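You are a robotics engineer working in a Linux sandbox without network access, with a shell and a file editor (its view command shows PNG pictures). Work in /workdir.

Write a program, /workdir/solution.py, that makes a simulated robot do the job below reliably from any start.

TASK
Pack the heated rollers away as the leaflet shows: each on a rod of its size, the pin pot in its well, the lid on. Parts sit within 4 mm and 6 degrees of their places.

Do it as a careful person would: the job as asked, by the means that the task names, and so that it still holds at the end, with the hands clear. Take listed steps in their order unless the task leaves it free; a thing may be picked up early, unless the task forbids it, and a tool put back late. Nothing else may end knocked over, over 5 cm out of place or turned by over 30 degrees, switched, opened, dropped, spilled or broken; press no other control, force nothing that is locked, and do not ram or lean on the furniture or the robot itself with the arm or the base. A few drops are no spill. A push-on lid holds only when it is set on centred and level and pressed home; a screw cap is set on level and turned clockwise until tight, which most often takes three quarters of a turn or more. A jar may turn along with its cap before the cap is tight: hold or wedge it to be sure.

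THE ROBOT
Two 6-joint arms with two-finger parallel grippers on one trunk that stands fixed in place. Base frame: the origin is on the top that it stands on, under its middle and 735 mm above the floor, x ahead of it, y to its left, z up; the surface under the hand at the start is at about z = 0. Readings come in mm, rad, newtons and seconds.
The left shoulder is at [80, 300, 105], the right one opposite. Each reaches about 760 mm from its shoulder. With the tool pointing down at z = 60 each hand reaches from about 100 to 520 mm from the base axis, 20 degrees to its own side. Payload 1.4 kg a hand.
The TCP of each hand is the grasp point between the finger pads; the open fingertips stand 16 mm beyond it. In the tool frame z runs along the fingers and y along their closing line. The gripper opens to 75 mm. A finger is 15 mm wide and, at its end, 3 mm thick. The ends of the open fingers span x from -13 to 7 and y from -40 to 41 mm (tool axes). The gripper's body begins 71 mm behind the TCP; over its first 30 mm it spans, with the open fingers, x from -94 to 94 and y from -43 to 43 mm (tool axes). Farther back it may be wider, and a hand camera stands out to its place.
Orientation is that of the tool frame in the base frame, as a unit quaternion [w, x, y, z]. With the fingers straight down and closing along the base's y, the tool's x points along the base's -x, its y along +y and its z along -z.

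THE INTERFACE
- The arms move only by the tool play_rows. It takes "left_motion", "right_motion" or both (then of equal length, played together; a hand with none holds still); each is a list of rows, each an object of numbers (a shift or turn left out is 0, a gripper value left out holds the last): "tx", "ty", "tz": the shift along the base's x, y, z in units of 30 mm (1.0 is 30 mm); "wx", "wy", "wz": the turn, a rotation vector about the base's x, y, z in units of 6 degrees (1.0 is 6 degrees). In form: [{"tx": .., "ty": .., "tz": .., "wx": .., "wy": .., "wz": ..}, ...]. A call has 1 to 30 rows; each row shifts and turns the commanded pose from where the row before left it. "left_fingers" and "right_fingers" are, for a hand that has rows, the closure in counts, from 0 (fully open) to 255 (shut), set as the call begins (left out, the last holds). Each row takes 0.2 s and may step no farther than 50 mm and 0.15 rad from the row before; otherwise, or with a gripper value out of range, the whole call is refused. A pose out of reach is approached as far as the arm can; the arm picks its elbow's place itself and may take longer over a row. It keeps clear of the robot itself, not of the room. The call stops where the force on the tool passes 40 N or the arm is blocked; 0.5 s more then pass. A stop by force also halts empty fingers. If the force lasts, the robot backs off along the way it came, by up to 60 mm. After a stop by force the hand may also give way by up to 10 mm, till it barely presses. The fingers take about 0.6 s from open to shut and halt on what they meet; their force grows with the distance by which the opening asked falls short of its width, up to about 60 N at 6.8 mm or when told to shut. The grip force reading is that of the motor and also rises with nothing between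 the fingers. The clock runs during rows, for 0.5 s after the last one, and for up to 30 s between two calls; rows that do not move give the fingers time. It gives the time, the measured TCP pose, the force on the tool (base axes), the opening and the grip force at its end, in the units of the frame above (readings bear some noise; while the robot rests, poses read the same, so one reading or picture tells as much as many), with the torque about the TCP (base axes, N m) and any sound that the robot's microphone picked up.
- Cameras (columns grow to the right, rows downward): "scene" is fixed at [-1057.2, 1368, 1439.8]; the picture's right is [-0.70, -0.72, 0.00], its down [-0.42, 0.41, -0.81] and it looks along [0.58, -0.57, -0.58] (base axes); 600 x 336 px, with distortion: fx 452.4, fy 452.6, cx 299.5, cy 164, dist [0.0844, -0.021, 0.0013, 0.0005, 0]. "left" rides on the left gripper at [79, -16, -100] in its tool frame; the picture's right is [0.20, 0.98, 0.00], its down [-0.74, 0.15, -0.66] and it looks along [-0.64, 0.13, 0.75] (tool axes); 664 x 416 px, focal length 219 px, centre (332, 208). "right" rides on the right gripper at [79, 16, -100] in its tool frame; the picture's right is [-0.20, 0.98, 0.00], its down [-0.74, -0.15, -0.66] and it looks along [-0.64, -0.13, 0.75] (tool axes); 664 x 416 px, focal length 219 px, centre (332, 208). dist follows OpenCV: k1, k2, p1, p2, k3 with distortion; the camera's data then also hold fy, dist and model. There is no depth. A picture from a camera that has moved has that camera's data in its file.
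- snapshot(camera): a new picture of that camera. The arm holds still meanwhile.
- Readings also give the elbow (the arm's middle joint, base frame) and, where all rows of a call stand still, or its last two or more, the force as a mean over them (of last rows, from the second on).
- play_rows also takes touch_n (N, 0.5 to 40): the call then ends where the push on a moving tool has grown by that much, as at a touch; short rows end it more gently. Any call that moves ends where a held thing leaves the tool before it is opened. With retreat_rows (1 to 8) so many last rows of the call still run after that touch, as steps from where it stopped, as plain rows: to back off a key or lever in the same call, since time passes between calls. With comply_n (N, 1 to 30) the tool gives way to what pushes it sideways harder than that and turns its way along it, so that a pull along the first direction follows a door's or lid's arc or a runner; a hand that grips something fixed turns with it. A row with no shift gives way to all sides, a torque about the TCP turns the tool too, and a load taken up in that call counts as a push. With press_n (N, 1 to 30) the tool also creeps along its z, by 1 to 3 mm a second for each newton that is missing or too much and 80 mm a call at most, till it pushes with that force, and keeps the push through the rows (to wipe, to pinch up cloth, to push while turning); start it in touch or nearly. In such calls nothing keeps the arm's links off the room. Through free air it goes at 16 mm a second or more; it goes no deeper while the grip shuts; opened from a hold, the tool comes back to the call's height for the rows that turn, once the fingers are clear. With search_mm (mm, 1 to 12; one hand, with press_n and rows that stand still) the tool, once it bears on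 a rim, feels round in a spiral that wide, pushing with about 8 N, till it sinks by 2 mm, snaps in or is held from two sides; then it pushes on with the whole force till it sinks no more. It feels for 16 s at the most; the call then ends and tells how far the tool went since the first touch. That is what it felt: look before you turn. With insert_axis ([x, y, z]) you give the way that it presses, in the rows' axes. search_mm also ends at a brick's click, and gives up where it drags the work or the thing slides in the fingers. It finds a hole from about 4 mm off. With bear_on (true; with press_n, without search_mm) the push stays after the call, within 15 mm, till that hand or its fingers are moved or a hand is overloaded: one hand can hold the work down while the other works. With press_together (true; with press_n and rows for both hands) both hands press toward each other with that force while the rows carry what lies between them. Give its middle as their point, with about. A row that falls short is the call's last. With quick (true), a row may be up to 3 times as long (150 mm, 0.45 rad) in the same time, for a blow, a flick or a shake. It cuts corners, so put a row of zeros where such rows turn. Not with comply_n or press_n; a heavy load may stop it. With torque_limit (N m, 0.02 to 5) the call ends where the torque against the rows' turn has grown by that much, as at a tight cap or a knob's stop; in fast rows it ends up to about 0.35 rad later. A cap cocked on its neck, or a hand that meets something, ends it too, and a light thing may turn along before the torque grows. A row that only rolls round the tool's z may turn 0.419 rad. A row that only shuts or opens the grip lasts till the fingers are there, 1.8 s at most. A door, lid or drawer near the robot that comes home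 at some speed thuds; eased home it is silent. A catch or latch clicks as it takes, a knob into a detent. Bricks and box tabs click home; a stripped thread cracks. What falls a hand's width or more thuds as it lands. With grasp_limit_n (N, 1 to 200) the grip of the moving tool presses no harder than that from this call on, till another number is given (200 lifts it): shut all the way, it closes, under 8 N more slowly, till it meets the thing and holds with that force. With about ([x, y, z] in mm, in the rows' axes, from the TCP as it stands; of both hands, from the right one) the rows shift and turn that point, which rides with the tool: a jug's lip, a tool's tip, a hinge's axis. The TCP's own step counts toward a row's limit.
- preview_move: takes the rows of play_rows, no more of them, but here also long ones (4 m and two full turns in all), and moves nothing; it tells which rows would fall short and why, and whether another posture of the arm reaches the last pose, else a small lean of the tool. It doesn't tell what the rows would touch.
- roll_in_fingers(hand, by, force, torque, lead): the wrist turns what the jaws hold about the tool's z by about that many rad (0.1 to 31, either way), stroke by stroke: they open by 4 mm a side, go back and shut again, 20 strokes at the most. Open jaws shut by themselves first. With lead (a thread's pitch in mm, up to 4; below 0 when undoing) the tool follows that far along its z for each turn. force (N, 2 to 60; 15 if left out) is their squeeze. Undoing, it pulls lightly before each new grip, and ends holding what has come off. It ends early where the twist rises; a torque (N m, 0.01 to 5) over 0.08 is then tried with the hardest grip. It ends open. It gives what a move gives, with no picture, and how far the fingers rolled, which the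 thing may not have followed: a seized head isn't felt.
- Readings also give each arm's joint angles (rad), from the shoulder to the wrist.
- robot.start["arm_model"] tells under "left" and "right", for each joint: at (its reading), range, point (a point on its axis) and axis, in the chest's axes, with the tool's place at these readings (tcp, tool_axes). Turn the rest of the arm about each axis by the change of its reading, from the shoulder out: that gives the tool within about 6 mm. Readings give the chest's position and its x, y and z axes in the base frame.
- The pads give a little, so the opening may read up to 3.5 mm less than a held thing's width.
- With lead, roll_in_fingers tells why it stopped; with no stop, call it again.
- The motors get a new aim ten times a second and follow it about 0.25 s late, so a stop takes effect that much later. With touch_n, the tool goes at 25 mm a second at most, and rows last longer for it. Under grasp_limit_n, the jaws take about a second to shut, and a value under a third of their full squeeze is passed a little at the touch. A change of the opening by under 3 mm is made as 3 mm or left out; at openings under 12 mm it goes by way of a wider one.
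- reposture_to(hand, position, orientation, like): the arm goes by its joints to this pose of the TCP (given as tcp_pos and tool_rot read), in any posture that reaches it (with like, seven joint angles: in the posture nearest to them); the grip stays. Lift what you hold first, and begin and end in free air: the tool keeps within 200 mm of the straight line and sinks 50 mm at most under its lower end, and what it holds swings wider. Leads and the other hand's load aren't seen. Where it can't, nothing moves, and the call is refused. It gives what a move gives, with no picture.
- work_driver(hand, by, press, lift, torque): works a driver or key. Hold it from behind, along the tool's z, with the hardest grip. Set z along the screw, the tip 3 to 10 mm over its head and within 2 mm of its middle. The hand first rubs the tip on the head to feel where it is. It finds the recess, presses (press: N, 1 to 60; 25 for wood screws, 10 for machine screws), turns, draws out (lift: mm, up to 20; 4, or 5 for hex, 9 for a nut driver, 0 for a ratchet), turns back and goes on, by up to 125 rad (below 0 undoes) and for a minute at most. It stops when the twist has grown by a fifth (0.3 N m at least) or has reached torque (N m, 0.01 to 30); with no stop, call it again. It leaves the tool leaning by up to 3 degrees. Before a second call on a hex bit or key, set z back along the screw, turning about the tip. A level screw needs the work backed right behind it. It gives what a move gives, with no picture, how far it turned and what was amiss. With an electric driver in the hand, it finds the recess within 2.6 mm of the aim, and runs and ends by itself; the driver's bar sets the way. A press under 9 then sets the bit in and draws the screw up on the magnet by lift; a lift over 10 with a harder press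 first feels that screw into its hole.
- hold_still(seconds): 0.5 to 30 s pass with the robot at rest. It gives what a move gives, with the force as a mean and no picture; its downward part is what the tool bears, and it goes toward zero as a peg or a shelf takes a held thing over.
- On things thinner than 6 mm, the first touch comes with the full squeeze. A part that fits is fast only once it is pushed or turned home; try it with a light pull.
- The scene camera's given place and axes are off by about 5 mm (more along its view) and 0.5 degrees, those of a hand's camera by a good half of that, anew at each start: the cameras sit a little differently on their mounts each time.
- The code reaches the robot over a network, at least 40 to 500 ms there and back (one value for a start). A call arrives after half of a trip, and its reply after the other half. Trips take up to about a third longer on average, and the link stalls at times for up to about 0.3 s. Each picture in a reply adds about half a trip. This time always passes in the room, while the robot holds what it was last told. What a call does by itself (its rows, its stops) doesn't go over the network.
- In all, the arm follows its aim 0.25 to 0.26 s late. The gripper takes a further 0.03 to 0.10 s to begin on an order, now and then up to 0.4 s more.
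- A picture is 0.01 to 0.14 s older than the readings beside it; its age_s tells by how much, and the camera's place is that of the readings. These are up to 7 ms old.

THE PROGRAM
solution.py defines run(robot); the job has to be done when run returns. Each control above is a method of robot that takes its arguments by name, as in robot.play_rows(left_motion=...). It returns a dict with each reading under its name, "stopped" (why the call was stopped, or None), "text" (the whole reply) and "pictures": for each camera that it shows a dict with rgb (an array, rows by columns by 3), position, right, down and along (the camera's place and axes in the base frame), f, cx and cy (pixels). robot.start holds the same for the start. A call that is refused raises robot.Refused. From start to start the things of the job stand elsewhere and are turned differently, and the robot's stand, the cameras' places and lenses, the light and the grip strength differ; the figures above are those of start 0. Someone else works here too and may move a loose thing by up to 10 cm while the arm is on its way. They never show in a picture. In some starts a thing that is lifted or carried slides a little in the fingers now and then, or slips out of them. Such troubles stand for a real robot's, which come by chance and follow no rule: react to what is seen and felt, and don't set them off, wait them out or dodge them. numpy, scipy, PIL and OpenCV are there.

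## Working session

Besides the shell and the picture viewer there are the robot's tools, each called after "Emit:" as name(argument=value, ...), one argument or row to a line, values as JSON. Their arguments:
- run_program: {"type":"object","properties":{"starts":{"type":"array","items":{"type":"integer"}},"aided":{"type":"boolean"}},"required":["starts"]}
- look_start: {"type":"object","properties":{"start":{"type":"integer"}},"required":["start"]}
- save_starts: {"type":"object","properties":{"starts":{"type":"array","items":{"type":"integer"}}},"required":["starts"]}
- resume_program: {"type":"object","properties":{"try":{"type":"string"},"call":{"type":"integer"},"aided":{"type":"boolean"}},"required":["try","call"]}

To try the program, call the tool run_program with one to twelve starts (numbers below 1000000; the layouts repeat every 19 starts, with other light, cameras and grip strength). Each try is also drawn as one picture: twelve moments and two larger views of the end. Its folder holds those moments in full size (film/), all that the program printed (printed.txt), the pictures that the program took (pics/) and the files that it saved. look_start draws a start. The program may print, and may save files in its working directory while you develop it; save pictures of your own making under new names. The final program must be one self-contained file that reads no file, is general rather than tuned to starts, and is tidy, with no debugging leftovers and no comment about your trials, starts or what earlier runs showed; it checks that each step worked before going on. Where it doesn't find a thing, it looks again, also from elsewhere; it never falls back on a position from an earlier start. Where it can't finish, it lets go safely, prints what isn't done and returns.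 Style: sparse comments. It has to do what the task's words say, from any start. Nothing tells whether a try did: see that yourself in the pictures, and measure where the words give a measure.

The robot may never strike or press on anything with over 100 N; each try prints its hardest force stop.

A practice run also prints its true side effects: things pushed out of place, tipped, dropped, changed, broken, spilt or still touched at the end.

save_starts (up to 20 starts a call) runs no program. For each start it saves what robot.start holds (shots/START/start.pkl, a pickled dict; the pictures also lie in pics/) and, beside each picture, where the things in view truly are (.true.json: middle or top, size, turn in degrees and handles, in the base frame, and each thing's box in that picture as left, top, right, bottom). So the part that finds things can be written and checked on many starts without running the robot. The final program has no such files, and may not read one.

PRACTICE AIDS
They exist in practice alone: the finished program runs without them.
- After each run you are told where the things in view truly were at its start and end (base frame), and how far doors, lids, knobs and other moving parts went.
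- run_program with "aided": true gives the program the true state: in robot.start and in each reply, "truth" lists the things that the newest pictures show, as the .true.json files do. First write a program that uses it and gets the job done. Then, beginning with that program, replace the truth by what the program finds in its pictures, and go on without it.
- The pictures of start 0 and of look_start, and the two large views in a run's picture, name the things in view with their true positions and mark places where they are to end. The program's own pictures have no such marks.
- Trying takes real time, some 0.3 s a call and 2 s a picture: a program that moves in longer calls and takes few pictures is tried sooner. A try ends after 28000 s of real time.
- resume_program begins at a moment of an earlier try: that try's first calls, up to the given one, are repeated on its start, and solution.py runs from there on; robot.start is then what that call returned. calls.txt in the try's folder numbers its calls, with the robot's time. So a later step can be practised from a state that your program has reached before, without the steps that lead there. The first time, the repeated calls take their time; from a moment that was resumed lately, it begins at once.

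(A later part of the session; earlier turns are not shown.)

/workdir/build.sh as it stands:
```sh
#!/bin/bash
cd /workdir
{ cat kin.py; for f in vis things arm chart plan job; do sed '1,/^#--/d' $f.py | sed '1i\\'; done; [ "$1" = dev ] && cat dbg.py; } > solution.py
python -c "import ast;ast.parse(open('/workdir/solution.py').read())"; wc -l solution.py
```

```bash
cd /workdir; ./build.sh; sed -n 1,500p solution.py
```

```text
1943 solution.py
import math
import re
from collections import namedtuple
from contextlib import suppress
from itertools import islice

import cv2
import numpy as np
from scipy.sparse.csgraph import dijkstra
from scipy.spatial.transform import Rotation

UP = np.array([0.0, 0.0, 1.0])
FLIP = np.diag([1.0, -1.0, -1.0, 1.0])


def unit(v):
    return v / (np.linalg.norm(v) + 1e-12)


def cross(a, b):
    return np.array([a[1] * b[2] - a[2] * b[1], a[2] * b[0] - a[0] * b[2], a[0] * b[1] - a[1] * b[0]])


def rot(v):
    return cv2.Rodrigues(np.asarray(v, float))[0]


def rotvec(R):
    return Rotation.from_matrix(R).as_rotvec()


def wrap(a):
    return (a + math.pi) % (2 * math.pi) - math.pi


def pose(R=None, p=None):
    T = np.eye(4)
    if R is not None:
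        T[:3, :3] = R
    if p is not None:
        T[:3, 3] = p
    return T


def inv(T):
    return pose(T[:3, :3].T, -T[:3, :3].T @ T[:3, 3])


def apply(T, P):
    return np.asarray(P, float) @ T[:3, :3].T + T[:3, 3]


def shifted(T, d):
    return pose(T[:3, :3], T[:3, 3] + np.asarray(d, float))


def blend(A, B, s):
    turn = rotvec(B[:3, :3] @ A[:3, :3].T)
    return pose(rot(turn * s) @ A[:3, :3], A[:3, 3] + s * (B[:3, 3] - A[:3, 3]))


def gap(A, B):
    return np.linalg.norm(A[:3, 3] - B[:3, 3]), np.linalg.norm(rotvec(A[:3, :3] @ B[:3, :3].T))


def tool_pose(p, heading, lean):
    """Fingers down, leaning by `lean` toward `heading`; the camera is on the far side from it."""
    return pose(rot([0, 0, heading]) @ rot([0, -lean, 0]) @ np.diag([-1.0, 1.0, -1.0]), p)


def grid(*axes):
    return np.stack(np.meshgrid(*axes), -1).reshape(-1, len(axes)).astype(float)


def frame(hx, hy, heights, n=7):
    """Points along the sides of level rectangles."""
    t = (np.arange(n) + 0.5) / n * 2 - 1
    return np.vstack([grid(t * hx, [-hy, hy], heights), grid([-hx, hx], t * hy, heights)])


def rings(radius, heights, n=8):
    a, z = grid(np.arange(n) * 2 * math.pi / n, heights).T
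    return np.stack([radius * np.cos(a), radius * np.sin(a), z], 1)


Solid = namedtuple('Solid', 'T half round')


def box(middle, half, R=None):
    return Solid(pose(R, middle), np.array(half, float), False)


def drum(middle, radius, half):
    return Solid(pose(None, middle), np.array([radius, radius, half], float), True)


def placed(T, solids):
    return [solid._replace(T=T @ solid.T) for solid in solids]


def hidden(eye, P, solids):
    """Which of the points P lie behind one of the solids, seen from the eye."""
    out = np.zeros(len(P), bool)
    end = 1 - 0.8 / np.linalg.norm(P - eye, axis=1)
    for T, half, is_round in solids:
        o, d = (eye - T[:3, 3]) @ T[:3, :3], (P - eye) @ T[:3, :3] + 1e-9
        near, far = (-np.sign(d) * half - o) / d, (np.sign(d) * half - o) / d
        near, far = np.maximum(near.max(1), 0), np.minimum(far.min(1), end)
        if is_round:
            a, b = (d[:, :2] ** 2).sum(1), d[:, :2] @ o[:2]
            root = np.sqrt(np.maximum(b * b - a * (o[:2] @ o[:2] - half[0] ** 2), 0))
            near, far = np.maximum(near, (-b - root) / a), np.minimum(far, (-b + root) / a)
        out |= near < far
    return out


class Room:
    """Solids above the table top, to keep clear of."""

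    def __init__(self, solids):
        back = np.array([inv(solid.T) for solid in solids])
        self.turn, self.shift = back[:, :3, :3].transpose(0, 2, 1), back[:, None, :3, 3]
        self.half = np.array([solid.half for solid in solids])[:, None]
        self.round = np.array([solid.round for solid in solids])

    def distance(self, P):
        local = np.abs(P @ self.turn + self.shift)
        local[self.round, :, 0] = np.hypot(local[self.round, :, 0], local[self.round, :, 1])
        local[self.round, :, 1] = 0
        d = local - self.half
        return (np.sqrt((np.maximum(d, 0) ** 2).sum(-1)) + np.minimum(d.max(-1), 0)).min(0)


class Chain:
    """Kinematics of one arm: base yaw, three pitch joints, wrist yaw and roll."""
    LIVE = [0, 1, 3, 4, 5, 6]

    def __init__(self, model, chest):
        self.at = np.array(model['at'])[self.LIVE]
        self.range = np.array(model['range'])[self.LIVE]
        self.point = apply(chest, np.array(model['point'])[self.LIVE])
        self.axis = np.array([unit(chest[:3, :3] @ a) for a in np.array(model['axis'])[self.LIVE]])
        u, _, vt = np.linalg.svd(np.array(model['tool_axes']).T)
        self.home = chest @ pose(u @ vt, model['tcp'])
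        P, A = self.point, self.axis
        self.base = P[0]
        self.heading = math.atan2(-A[1][0], A[1][1])
        out = np.array([math.cos(self.heading), math.sin(self.heading), 0.0])
        wrist = P[5] + A[5] * ((P[4] - P[5]) @ A[5])
        self.wrist = apply(inv(self.home), wrist)
        flat = [complex((p - self.base) @ out, p[2]) for p in (P[1], P[2], P[3], wrist)]
        self.shoulder = flat[0]
        self.links = np.diff(flat)
        self.yaw_axis = complex(A[4] @ out, A[4][2])

    def frames(self, q):
        T, out = np.eye(4), []
        for p, a, d in zip(self.point, self.axis, q - self.at):
            R = rot(a * d)
            T = T @ pose(R, p - R @ p)
            out.append(T)
        return out

    def forward(self, q):
        return self.frames(q)[-1] @ self.home

    def solve(self, T):
        """Joint angles (elbow up) for a tool pose, or None."""
        w = apply(T, self.wrist)
        heading = math.atan2(w[1] - self.base[1], w[0] - self.base[0])
        R = rot([0, 0, self.heading - heading]) @ T[:3, :3] @ self.home[:3, :3].T
        pitch_axis, yaw_axis, roll_axis = self.axis[3:]
        z = R @ roll_axis
        a = unit(cross(pitch_axis, z)) * np.sign(cross(pitch_axis, roll_axis) @ yaw_axis)
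        pitch = math.atan2(cross(yaw_axis, a) @ pitch_axis, yaw_axis @ a)
        R = rot(-pitch * pitch_axis) @ R
        z = R @ roll_axis
        yaw = math.atan2(cross(roll_axis, z) @ yaw_axis, roll_axis @ z)
        y = rot(-yaw * yaw_axis) @ R @ yaw_axis
        roll = math.atan2(cross(yaw_axis, y) @ roll_axis, yaw_axis @ y)
        d = complex(math.hypot(*(w - self.base)[:2]), w[2]) - self.shoulder - self.links[2] * np.exp(-1j * pitch)
        l1, l2 = abs(self.links[0]), abs(self.links[1])
        c = (l1 * l1 + abs(d) ** 2 - l2 * l2) / (2 * l1 * abs(d))
        if abs(c) >= 1:
            return None
        upper = l1 * d / abs(d) * np.exp(1j * math.acos(c))
        s1 = -np.angle(upper / self.links[0])
        s2 = -np.angle((d - upper) / self.links[1])
        turn = wrap(heading - self.heading) * self.axis[0][2]
        return self.at + np.array([turn, s1, s2 - s1, pitch - s2, yaw, roll])

    def slack(self, q):
        """Least distance (rad) of a posture from the joints' ends and from a stretched elbow."""
        if q is None:
            return -1.0
        bend = q[2] - self.at[2] - np.angle(self.links[1] / self.links[0])
        return min((q - self.range[:, 0]).min(), (self.range[:, 1] - q).min(), (bend - 0.2) * 0.6)


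def quat_pose(q, p):
    return pose(Rotation.from_quat([q[1], q[2], q[3], q[0]]).as_matrix(), p)


# ---------------------------------------------------------------- pictures

# Corners of a finger in the tool frame; y counts outward from its pad.
FINGER = np.array([[7, 0, 13], [7, 3, 13], [-10, 0, 13], [-10, 3, 13], [8, 6, -14], [9, 21, -53],
                   [7, 24, -72], [7, 0, -72], [-46, 0, -41], [-60, 0, -72], [-60, 24, -72]], float)
PALM = np.array([[x, y, z] for x in (7, -94) for y in (-48, 48) for z in (-66, -100)], float)


class View:
    """A hand camera's picture with the pose that the camera is believed to have."""

    def __init__(self, picture, tool, mount, width):
        self.f, self.centre = picture['f'], np.array([picture['cx'], picture['cy']]) - 0.5
        self.maps = {}
        self.place(tool, mount)
        rgb = np.asarray(picture['rgb'], np.float32)
        hand = np.zeros(rgb.shape[:2], np.uint8)
        for hull in [PALM] + [(FINGER + [0, width / 2, 0]) * [1, s, 1] for s in (1, -1)]:
            corners = self.pixels(apply(tool, hull))
            cv2.fillConvexPoly(hand, cv2.convexHull(np.round(corners).astype(np.int32)), 1)
        self.blind = cv2.dilate(hand, cv2.getStructuringElement(cv2.MORPH_ELLIPSE, (7, 7))) > 0
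        # The grey gripper gives the colour cast, the rest of the picture the exposure.
        grey = cv2.blur(rgb, (5, 5))[cv2.erode(hand, np.ones((9, 9))) > 0]
        grey = grey[grey[:, 1] <= np.percentile(grey[:, 1], 70)].mean(0)
        gain = grey[1] / grey * [1, 1, 1.05] * 0.74 / np.percentile(rgb[..., 1][~self.blind], 90)
        self.rgb = (rgb * gain.astype(np.float32)).clip(0, 1)
        self.smooth = cv2.GaussianBlur(cv2.cvtColor(self.rgb, cv2.COLOR_RGB2Lab), (0, 0), 0.7)
        self.hues = np.dstack([self.smooth[..., 0], self.smooth[..., 1:] * 70 / (self.smooth[..., :1] + 16)])

    def place(self, tool, mount):
        self.tool, self.T = tool, tool @ mount
        self.eye, self.back = self.T[:3, 3], inv(self.T)

    def pixels(self, P):
        c = apply(self.back, P)
        return c[..., :2] / np.maximum(c[..., 2:], 1.0) * self.f + self.centre

    def rays(self, uv):
        uv = (np.asarray(uv, float) - self.centre) / self.f
        return np.concatenate([uv, np.ones_like(uv[..., :1])], -1) @ self.T[:3, :3].T

    def on_plane(self, uv, z):
        d = self.rays(uv)
        return self.eye + d * ((z - self.eye[2]) / np.minimum(d[..., 2:], -1e-3))

    def shows(self, uv, border=3):
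        h, w = self.blind.shape
        u, v = np.moveaxis(np.round(uv).astype(int), -1, 0)
        inside = (u >= border) & (u < w - border) & (v >= border) & (v < h - border)
        return inside & ~self.blind[v.clip(0, h - 1), u.clip(0, w - 1)]

    def covered(self, solid):
        """The pixels that a solid covers."""
        around = rings(1, [-1, 1], 12) if solid.round else grid([-1, 1], [-1, 1], [-1, 1])
        P = apply(solid.T, around * (solid.half + 1))
        mask = np.zeros(self.blind.shape, np.uint8)
        if apply(self.back, P)[:, 2].max() > 20:
            cv2.fillConvexPoly(mask, cv2.convexHull(self.pixels(P).clip(-3e4, 3e4).astype(np.int32)), 1)
        return mask > 0

    def sample(self, uv):
        uv = uv.astype(np.float32)
        return cv2.remap(self.smooth, uv[..., 0], uv[..., 1], cv2.INTER_LINEAR, borderMode=cv2.BORDER_REPLICATE)

    def edge_map(self, key, sector):
        """How near each (half-size) pixel is to an edge of this colouring that faces this way."""
        if (key, sector) not in self.maps:
            if 'slope' not in self.maps:
                small = cv2.resize(self.smooth, None, fx=0.5, fy=0.5, interpolation=cv2.INTER_AREA)
                self.maps['slope'] = [cv2.Sobel(small, -1, *d, scale=-1 / 12) for d in ((1, 0), (0, 1))]
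            gx, gy = self.maps['slope']
            c, s = math.cos(sector * math.pi / 6), math.sin(sector * math.pi / 6)
            across = response(gx * c + gy * s, np.array(key, np.float32))
            along = np.linalg.norm(gy * c - gx * s, axis=-1)
            m = saturate(across - along).astype(np.float32)
            m[self.blind[::2, ::2]] = 0
            self.maps[key, sector] = cv2.GaussianBlur(cv2.dilate(m, np.ones((3, 3))), (0, 0), 1.2)
        return self.maps[key, sector]


def response(fall, key):
    """Strength of an edge: the fall of L, a, b across it, weighed by key; key[3] weighs any change."""
    return (fall * key[..., :3]).sum(-1) + key[..., 3] * np.sqrt((fall * fall).sum(-1))


def saturate(strength):
    strength = np.maximum(strength, 0) ** 2
    return strength / (strength + 4.0)


BRIGHT, DARK, ANY = (1, 0, 0, 0), (-1, 0, 0, 0), (0, 0, 0, 1)


class Outline:
    """Points on a thing's edges: place, tangent, outward side, colouring inside, weight."""

    def __init__(self):
        self.rows = []

    def add(self, P, tangent, side, key, weight):
        rest = [np.broadcast_to(np.asarray(v, float), (len(P), np.size(v) if np.ndim(v) < 2 else 3))
                for v in (tangent, side, key, weight)]
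        self.rows.append(np.hstack([P] + rest))

    def line(self, a, b, side, key, step=4.0, weight=1.0):
        a, b = np.asarray(a, float), np.asarray(b, float)
        n = max(2, int(np.linalg.norm(b - a) / step))
        self.add(a + np.outer((np.arange(n) + 0.5) / n, b - a), unit(b - a), side, key, weight)

    def circle(self, middle, radius, key, eye=None, part=0, sign=1, side=None, n=24, weight=1.0):
        """A level circle; part 1 keeps the arc that faces the eye, -1 the other one."""
        a = np.arange(n) * (2 * math.pi / n)
        out = np.stack([np.cos(a), np.sin(a), 0 * a], 1)
        if part:
            to_eye = (eye - middle) * [1, 1, 0]
            out = out[part * (out @ to_eye - radius) > 0.1 * np.linalg.norm(to_eye)]
        self.add(middle + radius * out, out[:, [1, 0, 2]] * [-1, 1, 0], sign * out if side is None else side, key, weight)

    def flanks(self, x, y, low, high, radius, key, eye, step=3.0, weight=1.0):
        """The two contour lines of an upright cylinder."""
        far = math.hypot(eye[0] - x, eye[1] - y)
        if far > radius * 1.2:
            for s in (1, -1):
                a = math.atan2(eye[1] - y, eye[0] - x) + s * math.acos(radius / far)
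                out = np.array([math.cos(a), math.sin(a), 0])
                self.line(radius * out + [x, y, low], radius * out + [x, y, high], out, key, step, weight)

    def box(self, half, low, high, key, eye, step=4.0, inset=3.0, weight=1.0):
        """The contour of an upright box."""
        sides = np.array([[1, 0, 0], [0, 1, 0], [-1, 0, 0], [0, -1, 0]], float)
        faces = [eye @ n > half[k % 2] for k, n in enumerate(sides)]
        for k, n in enumerate(sides):
            m, middle = sides[(k + 1) % 4], n * half[k % 2]
            reach, z = m * (half[1 - k % 2] - inset), UP * (low if faces[k] else high)
            self.line(middle - reach + z, middle + reach + z, -UP if faces[k] else n, key, step, weight)
            if faces[k] != faces[(k + 1) % 4] and high - low > 3 * inset:
                corner = middle + m * half[1 - k % 2]
                self.line(corner + UP * (low + inset), corner + UP * (high - inset), n + m, key, step, weight)

    def table(self, eye, own=()):
        rows = np.vstack(self.rows)
        return rows[~hidden(eye, rows[:, :3], own)]


def twisted(T, x, about):
    """T turned by x[3:] about a point and shifted by x[:3]."""
    R = rot(x[3:])
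    return pose(R, about - R @ about + x[:3]) @ T


def twist_between(A, B, about):
    D = B @ inv(A)
    return np.concatenate([apply(D, about) - about, rotvec(D[:3, :3])])


def carry(frm, to):
    """Turns a twist about one point into the same twist about another."""
    M = np.eye(6)
    x, y, z = to - frm
    M[:3, 3:] = [[0, z, -y], [-z, 0, x], [y, -x, 0]]
    return M


def spread(shift, turn, about=None, middle=None):
    """Covariance of a twist about `middle`, from spreads (mm, degrees) of one about `about`."""
    C = np.diag(np.concatenate([np.broadcast_to(shift, 3), np.radians(np.broadcast_to(turn, 3))]) ** 2)
    M = np.eye(6) if about is None else carry(about, middle)
    return M @ C @ M.T


class Traced:
    """An outline laid over a picture."""

    def __init__(self, view, shape, T, screens):
        rows = shape(apply(inv(T), view.eye))
        P = apply(T, rows[:, :3])
        uv = view.pixels(P)
        along = view.pixels(P + rows[:, 3:6] @ T[:3, :3].T * 0.1) - uv
        side = view.pixels(P + rows[:, 6:9] @ T[:3, :3].T * 0.1) - uv
        normal = along[:, ::-1] * [1, -1] / (np.linalg.norm(along, axis=1, keepdims=True) + 1e-9)
        normal *= np.where((normal * side).sum(1) < 0, -1, 1)[:, None]
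        keep = view.shows(uv) & (apply(view.back, P)[:, 2] > 25) & ~hidden(view.eye, P, screens)
        self.share = keep.mean() if len(keep) else 0.0
        self.view, self.local, self.P, self.uv, self.normal = view, rows[keep, :3], P[keep], uv[keep], normal[keep]
        self.key, self.weight = rows[keep, 9:13], rows[keep, 13]

    def seek(self, reach):
        """The three strongest edges along each point's normal: their offsets and strengths."""
        steps = np.arange(-reach - 2, reach + 3)
        line = self.view.sample(self.uv[:, None] + steps[:, None] * self.normal[:, None])
        r = response((line[:, :-2] - line[:, 2:]) / 2, self.key[:, None])
        before, at, after = r[:, :-2], r[:, 1:-1], r[:, 2:]
        peak = np.where((at > before) & (at >= after), at, 0)
        offset = steps[2:-2] + (0.5 * (before - after) / np.minimum(before - 2 * at + after, -1e-6)).clip(-1, 1)
        best = np.argsort(-peak, axis=1)[:, :3]
        peak = np.take_along_axis(peak, best, 1)
        self.offset = np.take_along_axis(offset, best, 1)
        self.strength = saturate(peak) * np.sqrt(np.maximum(peak, 0) / np.maximum(peak[:, :1], 1e-6))

    def slopes(self, about):
        """How far each point moves along its normal (pixels) per unit of a twist."""
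        view = self.view
        c = apply(view.back, self.P)
        g = np.hstack([self.normal, -(self.normal * c[:, :2]).sum(1, keepdims=True) / c[:, 2:]])
        g = (g * view.f / c[:, 2:]) @ view.T[:3, :3].T
        return np.hstack([g, np.cross(self.P - about, g)])

    def match(self):
        return (self.strength * np.exp(-0.5 * (self.offset / 1.2) ** 2)).max(1)


Fit = namedtuple('Fit', 'T cov info score mass traced')
NO_FIT = Fit(None, None, None, 0.0, 0.0, None)


def refine(view, shape, T, prior, cov, screens=(), blur=3.0):
    """Pull a pose onto the picture's edges; cov is the spread about `prior` (twist about its origin)."""
    about, stiff = prior[:3, 3], np.linalg.inv(cov)
    for sigma in [s for s in (5.0, 3.0, 2.0, 1.3) if s <= blur] + [0.9, 0.7]:
        traced = Traced(view, shape, T, screens)
        if len(traced.P) < 12:
            return NO_FIT
        traced.seek(int(2.5 * sigma + 1))
        J, away, x = traced.slopes(about), twist_between(prior, T, about), np.zeros(6)
        for _ in range(5):
            p = traced.strength * np.exp(-0.5 * ((traced.offset - (J @ x)[:, None]) / sigma) ** 2)
            total = p.sum(1) + 1e-9
            w = traced.weight * total / (total + 0.15) / (4.0 * sigma * sigma)
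            info = (J.T * w) @ J
            x = np.linalg.solve(info + stiff, J.T @ (w * (p * traced.offset).sum(1) / total) - stiff @ away)
        T = twisted(T, x, about)
    traced = Traced(view, shape, T, screens)
    if len(traced.P) < 12:
        return NO_FIT
    traced.seek(3)
    mass = traced.match() @ traced.weight
    M = carry(T[:3, 3], about)
    return Fit(T, np.linalg.inv(M.T @ (info + stiff) @ M), M.T @ info @ M, mass / traced.weight.sum(), mass, traced)


def hunt(view, shape, prior, cov, screens=(), tries=2500, modes=4):
    """Search the spread about a pose for the best match of an outline, then refine it."""
    traced = Traced(view, shape, prior, screens)
    if len(traced.P) < 12:
        return NO_FIT
    rng = np.random.default_rng(0)
    some = rng.permutation(len(traced.P))[:160]
    about, root = prior[:3, 3], np.linalg.cholesky(cov)
    sectors = np.round(np.arctan2(*traced.normal[some, ::-1].T) * 6 / math.pi).astype(int) % 12
    kinds = [(tuple(key), sector) for key, sector in zip(traced.key[some], sectors)]
    layers = sorted(set(kinds))
    maps = np.stack([view.edge_map(*kind) for kind in layers])
    layer = np.array([layers.index(kind) for kind in kinds])
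    weight = traced.weight[some] / traced.weight[some].sum()

    def rate(z):
        x = z @ root.T
        P = (traced.P[some] - about) @ Rotation.from_rotvec(x[:, 3:]).as_matrix().transpose(0, 2, 1)
        uv = view.pixels(P + about + x[:, None, :3])
        u, v = ((uv + 0.5) / 2).astype(int).transpose(2, 0, 1)
        inside = (u >= 0) & (u < maps.shape[2]) & (v >= 0) & (v < maps.shape[1])
        value = maps[layer, v.clip(0, maps.shape[1] - 1), u.clip(0, maps.shape[2] - 1)] * inside
        return value @ weight - 0.004 * (z * z).sum(1), uv

    z = rng.standard_normal((tries, 6)) * 1.15
    z[0] = 0
    for scale in (0.35, 0.15):
        best = z[np.argsort(-rate(z)[0])[:40]]
        z = np.vstack([best, np.repeat(best, 25, 0) + scale * rng.standard_normal((1000, 6))])
    value, uv = rate(z)
    picked = []
    for i in np.argsort(-value)[:500]:
        if len(picked) < modes and all(np.abs(uv[i] - uv[j]).mean() > 2.5 for j in picked):
            picked.append(i)
    fits = [refine(view, shape, twisted(prior, root @ z[i], about), prior, cov, screens) for i in picked]
    return max(fits, key=lambda fit: merit(fit, prior, cov))


def merit(fit, prior, cov):
    if fit.T is None:
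        return -np.inf
    x = twist_between(prior, fit.T, prior[:3, 3])
    return fit.score * fit.mass ** 0.25 * math.exp(-0.004 * x @ np.linalg.solve(cov, x))


# ---------------------------------------------------------------- the things


class Thing:
    """A rigid thing. T is its pose, None while its place is unknown.

    Its `colour` shows at the points `inside` and not at those `around`; `rests` are the ways it
    can rest on the table, and `seats` its places in the heater's frame; `solids` are kept clear of,
    and `screens` hide what lies behind them.
    """
    T, seat, handled = None, None, False
    seats, rests, screens, plain = [], [np.eye(4)], [], False
```

```bash
cd /workdir; sed -n 500,1000p solution.py
```

```text
    seats, rests, screens, plain = [], [np.eye(4)], [], False
    sight, sure, least, turns = 650, 0.45, 30, 1

    def span(self, grasp):
        """The width between the fingers in a grasp."""
        return self.girth

    def tint(self, view):
        """How well each pixel matches the thing's colour, from 0 to 1."""
        d = (view.hues - np.float32(self.colour[0])) / np.float32(self.colour[1])
        return np.exp(-0.5 * (d * d).sum(-1)) * ~view.blind


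class Heater(Thing):
    name, turns = 'heater', 2
    colour = (30, 3, -8), (11, 4.5, 7.5)
    PLATE, LEDGE, ROD_TOP, WELL_TOP, WELL = 42.3, 36.0, 96.0, 56.2, (81.0, 0.0)
    RODS = {'large': (-82.0, 7.85), 'medium': (-25.0, 6.35), 'small': (27.0, 4.85)}
    inside, around = frame(107, 56, [PLATE]), frame(123, 72, [PLATE])

    def __init__(self, parts):
        self.parts = parts
        self.rods = [(x, y, r) for x, r in self.RODS.values() for y in (31.0, -31.0)]
        self.posts = [drum([x, y, 69], r - 0.6, 25) for x, y, r in self.rods]
        self.screens = self.posts + [box([0, 0, 18], [124, 73, 18]), drum([*self.WELL, 49], 24, 6.5)]
        self.solids = [drum([x, y, 69], r, 27) for x, y, r in self.rods]
        self.solids += [box([0, 0, 21], [125, 74, 21]), drum([*self.WELL, 49], 25, 7)]

    def outline(self, eye):
        o = Outline()
        o.box((114.6, 63.7), self.LEDGE, self.PLATE, DARK, eye)
        for x, y, r in self.rods:
            o.flanks(x, y, 70, 92, r - 0.3, ANY, eye)
            o.circle(np.array([x, y, 94.7]), r + 0.2, ANY, n=16)
        well = np.array([*self.WELL, self.WELL_TOP])
        o.circle(well, 24.75, BRIGHT, n=48)
        o.circle(well - 1.3 * UP, 20.3, BRIGHT, sign=-1, n=48)
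        seated = {part: placed(part.seat, part.screens)[0] for part in self.parts if part.seat is not None}
        tables = [o.table(eye, self.posts + list(seated.values()))]
        for part in seated:
            rows = part.outline(eye - part.seat[:3, 3])
            rows = rows[rows[:, 2] > 17]
            rows[:, :3] += part.seat[:3, 3]
            rows[:, -1] *= 0.4
            tables.append(rows[~hidden(eye, rows[:, :3], [s for other, s in seated.items() if other is not part])])
        return np.vstack(tables)


class Tray(Thing):
    name, plain, sure = 'tray', True, 0.55
    colour = (64, 0.3, -3), (18, 2, 4.5)
    FLOOR, HALF = 4.0, (122.5, 122.5)
    inside, around = frame(110, 110, [10]), frame(135, 135, [10])
    solids = [box([0, 0, 2], [*HALF, 2])] + [box([119.5 * s, 0, 8], [5.5, 125, 8]) for s in (1, -1)]
    solids += [box([0, 119.5 * s, 8], [125, 5.5, 8]) for s in (1, -1)]

    def outline(self, eye):
        o = Outline()
        o.box(self.HALF, 14.5, 14.5, (0.4, 0, -1, 0), eye, step=6, inset=12)
        return o.table(eye)


class Leaflet(Thing):
    name, sight, plain, sure = 'leaflet', 1000, True, 0.68
    SHEET = pose(rot([math.radians(60), 0, 0]), [0, -22.5, 128])
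    inside, around = apply(SHEET, frame(185, 125, [0])), apply(SHEET, frame(240, 178, [0]))
    screens = placed(SHEET, [box([0, 0, -4], [206, 144, 2])])
    solids = placed(SHEET, [box([0, 0, -20], [212, 150, 22])]) + [box([0, 0, 4], [212, 100, 4])]

    def tint(self, view):
        """How densely each part of the picture is printed."""
        light = view.smooth[..., 0]
        ink = cv2.morphologyEx(light, cv2.MORPH_BLACKHAT, np.ones((9, 9))) > 10
        return (cv2.GaussianBlur(np.float32(ink & ~view.blind), (0, 0), 6) * 6).clip(0, 1) * ~view.blind

    def outline(self, eye):
        o = Outline()
        for s in (1, -1):
            for a, b, side, key in (([210, -148], [210, 148], [1, 0], BRIGHT),
                                    ([-205, 148.5], [205, 148.5], [0, 1], BRIGHT if s > 0 else (0.6, 0, -0.8, 0))):
                a, b, side = (s * np.array([*v, 0.0]) for v in (a, b, side))
                o.line(apply(self.SHEET, a), apply(self.SHEET, b), self.SHEET[:3, :3] @ side, key, 8)
        return o.table(eye)


class Lid(Thing):
    name, sure, girth = 'lid', 0.4, 16.0
    colour = (59, 8, -1), (18, 2.8, 6)
    HALF, TOP, HANDLE = (118.7, 67.5), 81.7, (34.3, 7.4, 105.0)
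    inside, around = frame(113, 62, [4, 80]), frame(131, 80, [-6, 92])
    seats = [pose(rot(UP * a), UP * Heater.LEDGE) for a in (0, math.pi)]
    screens = [box([0, 0, 94], [35, 7.5, 12])]
    solids = screens + [box([0, 0, TOP / 2], [*HALF, TOP / 2])]
    skin = np.vstack([frame(*HALF, [0, 40, TOP], 15), grid([-119, 119], [-68, 68], [0, TOP])])

    def outline(self, eye):
        o = Outline()
        o.box(self.HALF, 0, self.TOP, (-0.2, 1.2, -0.8, 0), eye)
        o.box(self.HANDLE[:2], self.TOP + 2.7, self.HANDLE[2], (0.7, -1, 0, 0), eye, step=2, inset=2.5)
        return o.table(eye)


class Part(Thing):
    """A round part, with its origin in its middle and z along its axis."""
    sight, least = 560, 18

    def __init__(self, radius, half):
        self.radius, self.half, self.girth = radius, half, 2 * radius
        self.rests = [pose(None, UP * half), pose(rot([math.pi / 2, 0, 0]), UP * radius)]
        self.solids, self.skin = [drum([0, 0, 0], radius, half)], rings(radius, np.linspace(-half, half, 5), 12)
        self.screens = [drum([0, 0, 0], radius + 0.5, half + 0.5)]
        self.around = np.vstack([rings(radius + 7, [-18, 0, 18]), rings(radius * 0.7, [-half - 9, half + 9])])

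    def span(self, grasp):
        return 2 * self.half if abs(grasp[2, 1]) > 0.7 else self.girth


class Roller(Part):
    SIZES = {'large': (19.0, (0, 0.95, -0.15), ((42, 31, -3), (30, 8, 9))),
             'medium': (16.0, (0, 0.6, -0.8), ((34, 24, -32), (30, 8, 9))),
             'small': (13.0, (0, -0.95, -0.2), ((40, -20, -8), (30, 7, 10)))}
    SEATS = {size: [pose(None, [x, y, 75.3]) for y in (31, -31)] for size, (x, _) in Heater.RODS.items()}

    def __init__(self, size):
        radius, self.key, self.colour = self.SIZES[size]
        super().__init__(radius, 31.0)
        self.name, self.bore, self.seats = size + ' roller', Heater.RODS[size][1] + 0.6, self.SEATS[size]
        self.inside = rings(radius - 3, [-22, -8, 8, 22])
        self.own = [drum([0, 0, 0], radius - 1.7, 28)] + [drum([0, 0, z], radius - 0.6, 1) for z in (-29.5, 29.5)]

    def outline(self, eye):
        o, bores, R = Outline(), Outline(), self.radius
        o.flanks(0, 0, -25, 25, R - 1.3, self.key + (0,), eye, 2.5)
        for axis in (UP, -UP):
            above = eye @ axis
            o.circle(axis * 27.7, R if above > 28 else R - 1.3, (-0.5,) + self.key[1:] + (0,), eye, 1, side=axis, n=40)
            if above > 36:
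                o.circle(axis * 31, R - 0.3, ANY, eye, -1, n=40)
                bores.circle(axis * 29, self.bore, DARK, eye, -1)
                steep = above - 31 > math.hypot(*eye[:2])
                bores.circle(axis * (29 if steep else 31), self.bore + (0 if steep else 2), DARK, eye, 1)
            elif above > -50:
                o.circle(axis * 31, R - 0.3, ANY, eye, 1, side=axis, n=40)
        return np.vstack([o.table(eye, self.own)] + bores.rows)


class Pot(Part):
    name, sure = 'pin pot', 0.4
    colour = (57, 8, -2), (22, 2.7, 6)
    inside, seats = rings(17, [-22, -11, 0, 11]), [pose(None, [*Heater.WELL, 70.6])]

    def __init__(self):
        super().__init__(20.5, 27.0)
        self.rests.append(self.rests[0] @ FLIP)

    def outline(self, eye):
        o, pink = Outline(), (0, 1.8, -0.4, 0)
        o.flanks(0, 0, -23, 15, 20.2, pink, eye, 2.5)
        o.flanks(0, 0, 19, 26, 20.5, ANY, eye, 2.5)
        o.circle(UP * 18.7, 20.5, pink, eye, 1, side=UP, n=40)
        if eye[2] < -30:
            o.circle(UP * -27, 19.8, pink, eye, -1, n=40)
        else:
            o.circle(UP * -27, 19.8, pink, eye, 1, side=-UP, n=40)
        o.circle(UP * 26.2, 20.4, ANY, eye, 1, side=UP, n=40)
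        if eye[2] > 33:
            o.circle(UP * 27, 20.15, ANY, eye, -1, n=40)
        return o.table(eye)


def contrast(view, thing, poses, tint):
    """For each pose, how much better the thing's colour shows inside its outline than around it."""
    means = []
    for points in (thing.inside, thing.around):
        P = points @ poses[:, :3, :3].transpose(0, 2, 1) + poses[:, None, :3, 3]
        uv = view.pixels(P)
        u, v = np.moveaxis(np.round(uv).astype(int), -1, 0)
        value = tint[v.clip(0, tint.shape[0] - 1), u.clip(0, tint.shape[1] - 1)]
        seen = view.shows(uv) & np.isfinite(value)
        means.append(((np.where(seen, value, 0)).sum(1) / (seen.sum(1) + 1e-9), seen.mean(1)))
    (inside, share), (around, _) = means
    return (inside - around) * np.sqrt(share)


def guesses(view, thing, tint, floor, askew=False):
    """The resting poses that best explain where the thing's colour shows in a picture; askew, those of a lid propped up."""
    rng = np.random.default_rng(0)
    size = np.ptp(thing.inside, axis=0).max()
    uv = np.argwhere(tint > 0.55)[:, ::-1]
    found = []
    for rest in thing.rests:
        xy = view.on_plane(uv, apply(rest, thing.inside)[:, 2].mean() + 50 * askew)[:, :2]
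        xy = xy[(np.linalg.norm(xy - view.eye[:2], axis=1) < thing.sight) & (xy[:, 0] > 40)]
        if len(xy) < 25:
            continue

        def poses(x):
            T = np.tile(np.eye(4), (len(x), 1, 1))
            T[:, :3, :3] = Rotation.from_euler('ZYX', x[:, 2:5]).as_matrix()
            T[:, :2, 3] = x[:, :2]
            T[:, 2, 3] = floor(x[:, :2]) + np.abs(T[:, 2, :2]) @ Lid.HALF + x[:, 5].clip(0, 106)
            return T @ rest

        n, loose = 6000 if size > 100 else 1500, np.array([1, 1, 1, askew, askew, askew])
        x = rng.normal([0, 0, 0, 0, 0, 10], [size / 6, size / 6, 9, 0.3, 0.4, 45], (n, 6)) * loose
        x[:, :2] += rng.choice(xy, n)
        for scale in (1.0, 0.8, 0.6, 0.4, 0.3) if askew else (1.0, 0.4):
            best = x[np.argsort(-contrast(view, thing, poses(x), tint))[:n // 30]]
            x = np.repeat(best, 12, 0)
            x = np.vstack([best, x + rng.normal(0, [size / 16, size / 16, 0.15, 0.1, 0.15, 10], x.shape) * scale * loose])
        T = poses(x)
        value, picked = contrast(view, thing, T, tint), []
        for i in np.argsort(-value):
            if value[i] < 0.15 or len(picked) == 3:
                break
            if all(np.linalg.norm(x[i, :2] - x[j, :2]) > size / (8 if askew else 2) for j in picked):
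                picked.append(i)
        found += [(value[i], T[i]) for i in picked]
    return sorted(found, key=lambda guess: -guess[0])


# ---------------------------------------------------------------- the arms


class Setback(Exception):
    """A step did not work out; the job goes on from how things now stand."""


def camera_pose(picture):
    u, _, vt = np.linalg.svd(np.array([picture['right'], picture['down'], picture['along']]).T)
    return pose(u @ vt, picture['position'])


class Arm:
    """One arm. Poses and joint angles given to it and taken from it are true ones, not readings."""
    LAG = np.array([3.0, 3.5, 3.5, 10.0, 11.0, 11.0]) / 1000
    OFFSET = np.radians([1.2, 1.2, 1.5, 2.5, 2.5, 2.5])
    PLAY = np.radians([0.2, 0.2, 0.25, 0.35, 0.35, 0.35])
    REST = (32, 230, 215, 18)

    def __init__(self, robot, side):
        start = robot.start
        self.robot, self.side, self.sign = robot, side, 1 if side == 'left' else -1
        self.chain = Chain(start['arm_model'][side], pose(np.array(start['chest axes']).T, start['chest position']))
        # The joints' lasting offsets and their passing play.
        self.error = np.zeros(12)
        self.read(start)
        self.aim, self.trend = self.chain.forward(self.q), np.zeros(6)
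        self.load, self.held, self.last_look = None, None, self.q
        # The camera's place on the hand as the readings have it, and as it truly is.
        self.bracket = self.mount = inv(self.aim) @ camera_pose(start['pictures'][side])
        self.looks, self.gauged = 1, 0.5
        self.gauge(start['pictures'][side])

    def read(self, reply):
        self.reply, self.width = reply, reply[self.side + '_width']
        self.q = self.chain.solve(quat_pose(reply[self.side + '_tool_rot'], reply[self.side + '_tcp_pos']))
        if self.q is None:
            self.q = np.array(reply[self.side + '_joint angles'])[Chain.LIVE]

    @property
    def bias(self):
        return self.error[:6] + self.error[6:]

    @property
    def joints(self):
        return self.q + self.bias

    @property
    def tool(self):
        return self.chain.forward(self.joints)

    @property
    def grasp(self):
        """The tool's pose in the frame of what it holds."""
        return inv(self.held)

    def stance(self, bearing, distance, z, lean):
        """A tool pose by its bearing (degrees, outward) and distance from the arm's foot, its height and its lean."""
        heading = math.radians(bearing) * self.sign
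        place = self.chain.base[:2] + distance * np.array([math.cos(heading), math.sin(heading)])
        return tool_pose([*place, z], heading, math.radians(lean))

    def ahead(self, bearing, distance, z, lean):
        """The place on the table that is best seen from a stance."""
        return self.stance(bearing, distance + 3 * lean + 30, z, lean)[:2, 3]

    def solve(self, T, slack=0.03):
        q = self.chain.solve(T)
        return q if q is not None and self.chain.slack(q - self.bias) >= slack else None

    def slopes(self, about):
        """The camera's twist about a point per unit of each error."""
        frames, J = self.chain.frames(self.joints), np.zeros((6, 6))
        for k, (T, point, axis) in enumerate(zip(frames, self.chain.point, self.chain.axis)):
            axis = T[:3, :3] @ axis
            J[:, k] = np.concatenate([cross(axis, about - apply(T, point)), axis])
        return np.hstack([J, J])

    def outline(self, eye):
        """The edges of the open gripper that its own camera sees."""
        o = Outline()
        for s in (1, -1):
            for a, b, side in (([-13, 0, 8.4], [-42.7, 0, -35.7], [-1, -s, 0]), ([7, 0, 12.4], [7, 3, 12.4], UP),
                               ([6.3, 3.1, 8.5], [7.7, 5.6, -11.8], [0, s, 0]), ([8, 6.6, -16.2], [9.3, 19.6, -50.9], [0, s, 0])):
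                a, b = (np.add(p, [0, 37.5, 0]) * [1, s, 1] for p in (a, b))
                o.line(a, b, side, DARK, 1.9)
        o.line([6.1, -8 * self.sign, -72.7], [6.1, -29 * self.sign, -72.7], UP, DARK, 1.3)
        return o.table(eye)

    def gauge(self, picture):
        """Find how the camera sits on the hand, from where the open fingers show in its picture."""
        if self.width > 74.5 and self.gauged < 0.85:
            view = View(picture, np.eye(4), self.bracket, self.width)
            view.blind[:] = False
            cov = spread(2.5, 0.4, view.eye, np.zeros(3))
            cov[:3, :3] += 9 * np.outer(view.T[:3, 2], view.T[:3, 2])
            fit = hunt(view, self.outline, np.eye(4), cov)
            if fit.score > self.gauged:
                self.mount, self.gauged = inv(fit.T) @ view.T, fit.score

    def view(self):
        picture = self.robot.snapshot(camera=self.side)['pictures'][self.side]
        # The camera's place is read more finely than the tool's.
        self.looks += 1
        self.bracket = blend(self.bracket, inv(self.chain.forward(self.q)) @ camera_pose(picture), 1 / self.looks)
        q = self.chain.solve(camera_pose(picture) @ inv(self.bracket))
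        self.q = self.q if q is None else q
        self.gauge(picture)
        return View(picture, self.tool, self.mount, self.width)

    def play(self, aims, **options):
        """Play a list of commanded poses; True unless it was cut short."""
        for k in range(0, len(aims), 30):
            poses, rows = [self.aim] + aims[k:k + 30], []
            for A, B in zip(poses, poses[1:]):
                step = twist_between(A, B, A[:3, 3]) / np.repeat([30, math.radians(6)], 3)
                rows.append(dict(zip(('tx', 'ty', 'tz', 'wx', 'wy', 'wz'), map(float, step))))
            self.read(self.robot.play_rows(**{self.side + '_motion': rows}, **options))
            self.aim = poses[-1]
            if self.hindrance():
                self.aim = self.left_off(poses)
                return False
        return True

    def hindrance(self):
        """What kept the last call from going as asked, or None."""
        remark = re.search('.*(out of reach|leant on).*', self.reply['text'])
        return self.reply['stopped'] or remark and remark[0]

    def left_off(self, poses):
        """The commanded pose after a call that was cut short."""
        here, row = self.chain.forward(self.q), re.search(r"row (\d+).*on the row's line", self.reply['text'])
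        if not row:
            return here
        end = poses[int(row[1])]
        steps = np.diff([T[:3, 3] for T in poses[:int(row[1]) + 1]], axis=0)
        way = next((unit(step) for step in steps[::-1] if step.any()), UP)
        return shifted(end, way * (way @ (here[:3, 3] - end[:3, 3])))

    def follow(self, path, step=20.0, free=True, **options):
        """Go through a list of postures, aiming ahead of each joint by what its friction holds back."""
        aims, q = [], self.q
        for goal in path:
            goal = goal - self.bias
            fine = [self.chain.forward(q + (goal - q) * s) for s in np.linspace(0, 1, 7)]
            shift, turn = np.max([gap(a, b) for a, b in zip(fine, fine[1:])], axis=0) * 6
            n = math.ceil(max(shift / step, turn / 0.095, 1))
            self.trend = np.where(np.abs(goal - q) > 0.0015, np.sign(goal - q), self.trend)
            lead = self.LAG * self.trend
            aims += [self.chain.forward(q + (goal - q) * (k + 1) / n + lead) for k in range(n)]
            q = goal
        while gap(aims[0], self.aim)[0] > 45 or gap(aims[0], self.aim)[1] > 0.14:
            aims.insert(0, blend(self.aim, aims[0], 0.5))
        done = self.play(aims + aims[-1:], **options)
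        if done and free:
            # What the arm falls short by in free air is added to the next move.
            self.aim = self.chain.forward(q + lead - 0.6 * (q - self.q).clip(-0.015, 0.015))
        return done

    def line(self, T, **options):
        """Go straight to a pose."""
        here = self.tool
        n = math.ceil(max(gap(here, T)[0] / 20, 1))
        path = [self.solve(blend(here, T, (k + 1) / n), -0.02) for k in range(n)]
        if any(q is None for q in path):
            raise Setback(f'the {self.side} arm does not reach that far')
        return self.follow(path, **options)

    def reach(self, T, within=1.2, **options):
        """Go straight to a pose in free air, and take up what is left of the way."""
        for _ in range(3):
            if not self.line(T, **options):
                return False
            if gap(self.tool, T)[0] < within:
                break
        return True

    def lower(self, T, force, step):
        """Go down to a pose, or until something bears the hand; friction alone does not stop it twice."""
        for _ in range(5):
            before = self.tool[2, 3]
            if self.line(T, step=step, free=False, touch_n=force) or before - self.tool[2, 3] < 1.5:
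                break

    def pause(self, seconds):
        self.play([self.aim] * round(seconds / 0.2))

    def grip(self, width, force=200):
        counts = int(round(255 * (1 - min(width, 75) / 75)))
        self.play([self.aim] * (8 if width == 0 else 3), grasp_limit_n=force, **{self.side + '_fingers': counts})


# ---------------------------------------------------------------- keeping track


def level(T):
    """The pose that has the same place and heading as T, standing level on the table."""
    return pose(rot(UP * math.atan2(T[1, 0] - T[0, 1], T[0, 0] + T[1, 1])), T[:3, 3] * [1, 1, 0])


def steered(T, axis, about=None):
    """T turned the least way that brings its z axis along `axis`."""
    z = T[:3, 2]
    turn = unit(cross(z, axis)) * math.atan2(np.linalg.norm(cross(z, axis)), z @ axis)
    return twisted(T, np.concatenate([np.zeros(3), turn]), T[:3, 3] if about is None else about)


def pinched(T):
    """A pose in the tool frame, centred and squared as the pads leave it."""
    across = 2 if abs(T[1, 2]) > 0.7 else 1
    axes = {k: np.array([0, math.copysign(1, T[1, k]), 0]) if k == across else unit(T[:3, k] * [1, 0, 1]) for k in (1, 2)}
    return pose(np.column_stack([cross(axes[1], axes[2]), axes[1], axes[2]]), T[:3, 3] * [1, 0, 1])


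def top_end(T):
    """The end of a round part's axis that points up."""
    return T[:3, 2] * (1 if T[2, 2] >= 0 else -1)


def sighted(view, T, shift, turn):
    """The spread of a pose guessed from one picture: widest along the line of sight."""
    cov, ray = spread(shift, turn), T[:3, 3] - view.eye
    cov[:3, :3] += np.outer(ray, ray) * 0.06 ** 2
    return cov


class Chart:
    """Where the things are and how far the arms are from their readings, in one Kalman filter."""

    def __init__(self, arms):
        self.arms = arms
        self.parts = [Roller(size) for size in Roller.SIZES for _ in range(2)] + [Pot()]
        self.heater, self.tray, self.leaflet, self.lid = Heater(self.parts), Tray(), Leaflet(), Lid()
        self.things = [self.heater] + self.parts + [self.lid, self.tray, self.leaflet]
        self.slot, self.lost, self.fits = {}, set(self.things), {}
        for k, arm in enumerate(arms):
            self.slot[arm] = np.arange(12) + 12 * k
        for k, thing in enumerate(self.things):
            self.slot[thing] = np.arange(6) + 12 * len(arms) + 6 * k
        own = np.concatenate([Arm.OFFSET, Arm.PLAY]) ** 2
        self.P = np.diag(np.concatenate([own] * len(arms) + [np.ones(6 * len(self.things))]))

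    def known(self):
        return [thing for thing in self.things if thing.T is not None]

    def loose(self):
        held = [arm.load for arm in self.arms]
        return [thing for thing in self.things if thing.seat is None and thing not in held]

    def free_seats(self, thing):
        return [seat for seat in thing.seats if not any(other.seat is seat for other in self.things)]

    def seat_at(self, thing, T):
        """The free seat that a thing with this pose is on, or None."""
        for seat in self.free_seats(thing) if self.heater not in self.lost else []:
            local = inv(self.heater.T @ seat) @ T
            upright = abs(local[2, 2]) if isinstance(thing, Roller) else local[2, 2]
            aligned = min(upright, local[0, 0]) if thing is self.lid else upright
            if np.linalg.norm(local[:3, 3]) < 4 and aligned > math.cos(0.09):
                return seat
        return None

    def floor(self, xy):
        """Height of what a part would rest on."""
        z = np.zeros(np.shape(xy)[:-1])
        for thing, half, top in ((self.tray, Tray.HALF, Tray.FLOOR), (self.heater, (115, 64), Heater.PLATE)):
            if thing.T is not None:
                local = (xy - thing.T[:2, 3]) @ thing.T[:2, :2]
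                z = np.where((np.abs(local) < half).all(-1), top, z)
        return z

    def resting(self, thing, T):
        """The nearest pose in which a thing rests properly."""
        if not isinstance(thing, Part):
            return level(T)
        z = T[:3, 2]
        standing = abs(z[2]) > 0.7
        T = steered(T, UP * np.sign(z[2]) if standing else unit(z * [1, 1, 0]))
        T[2, 3] = self.floor(T[:2, 3]) + (thing.half if standing else thing.radius)
        return T
```

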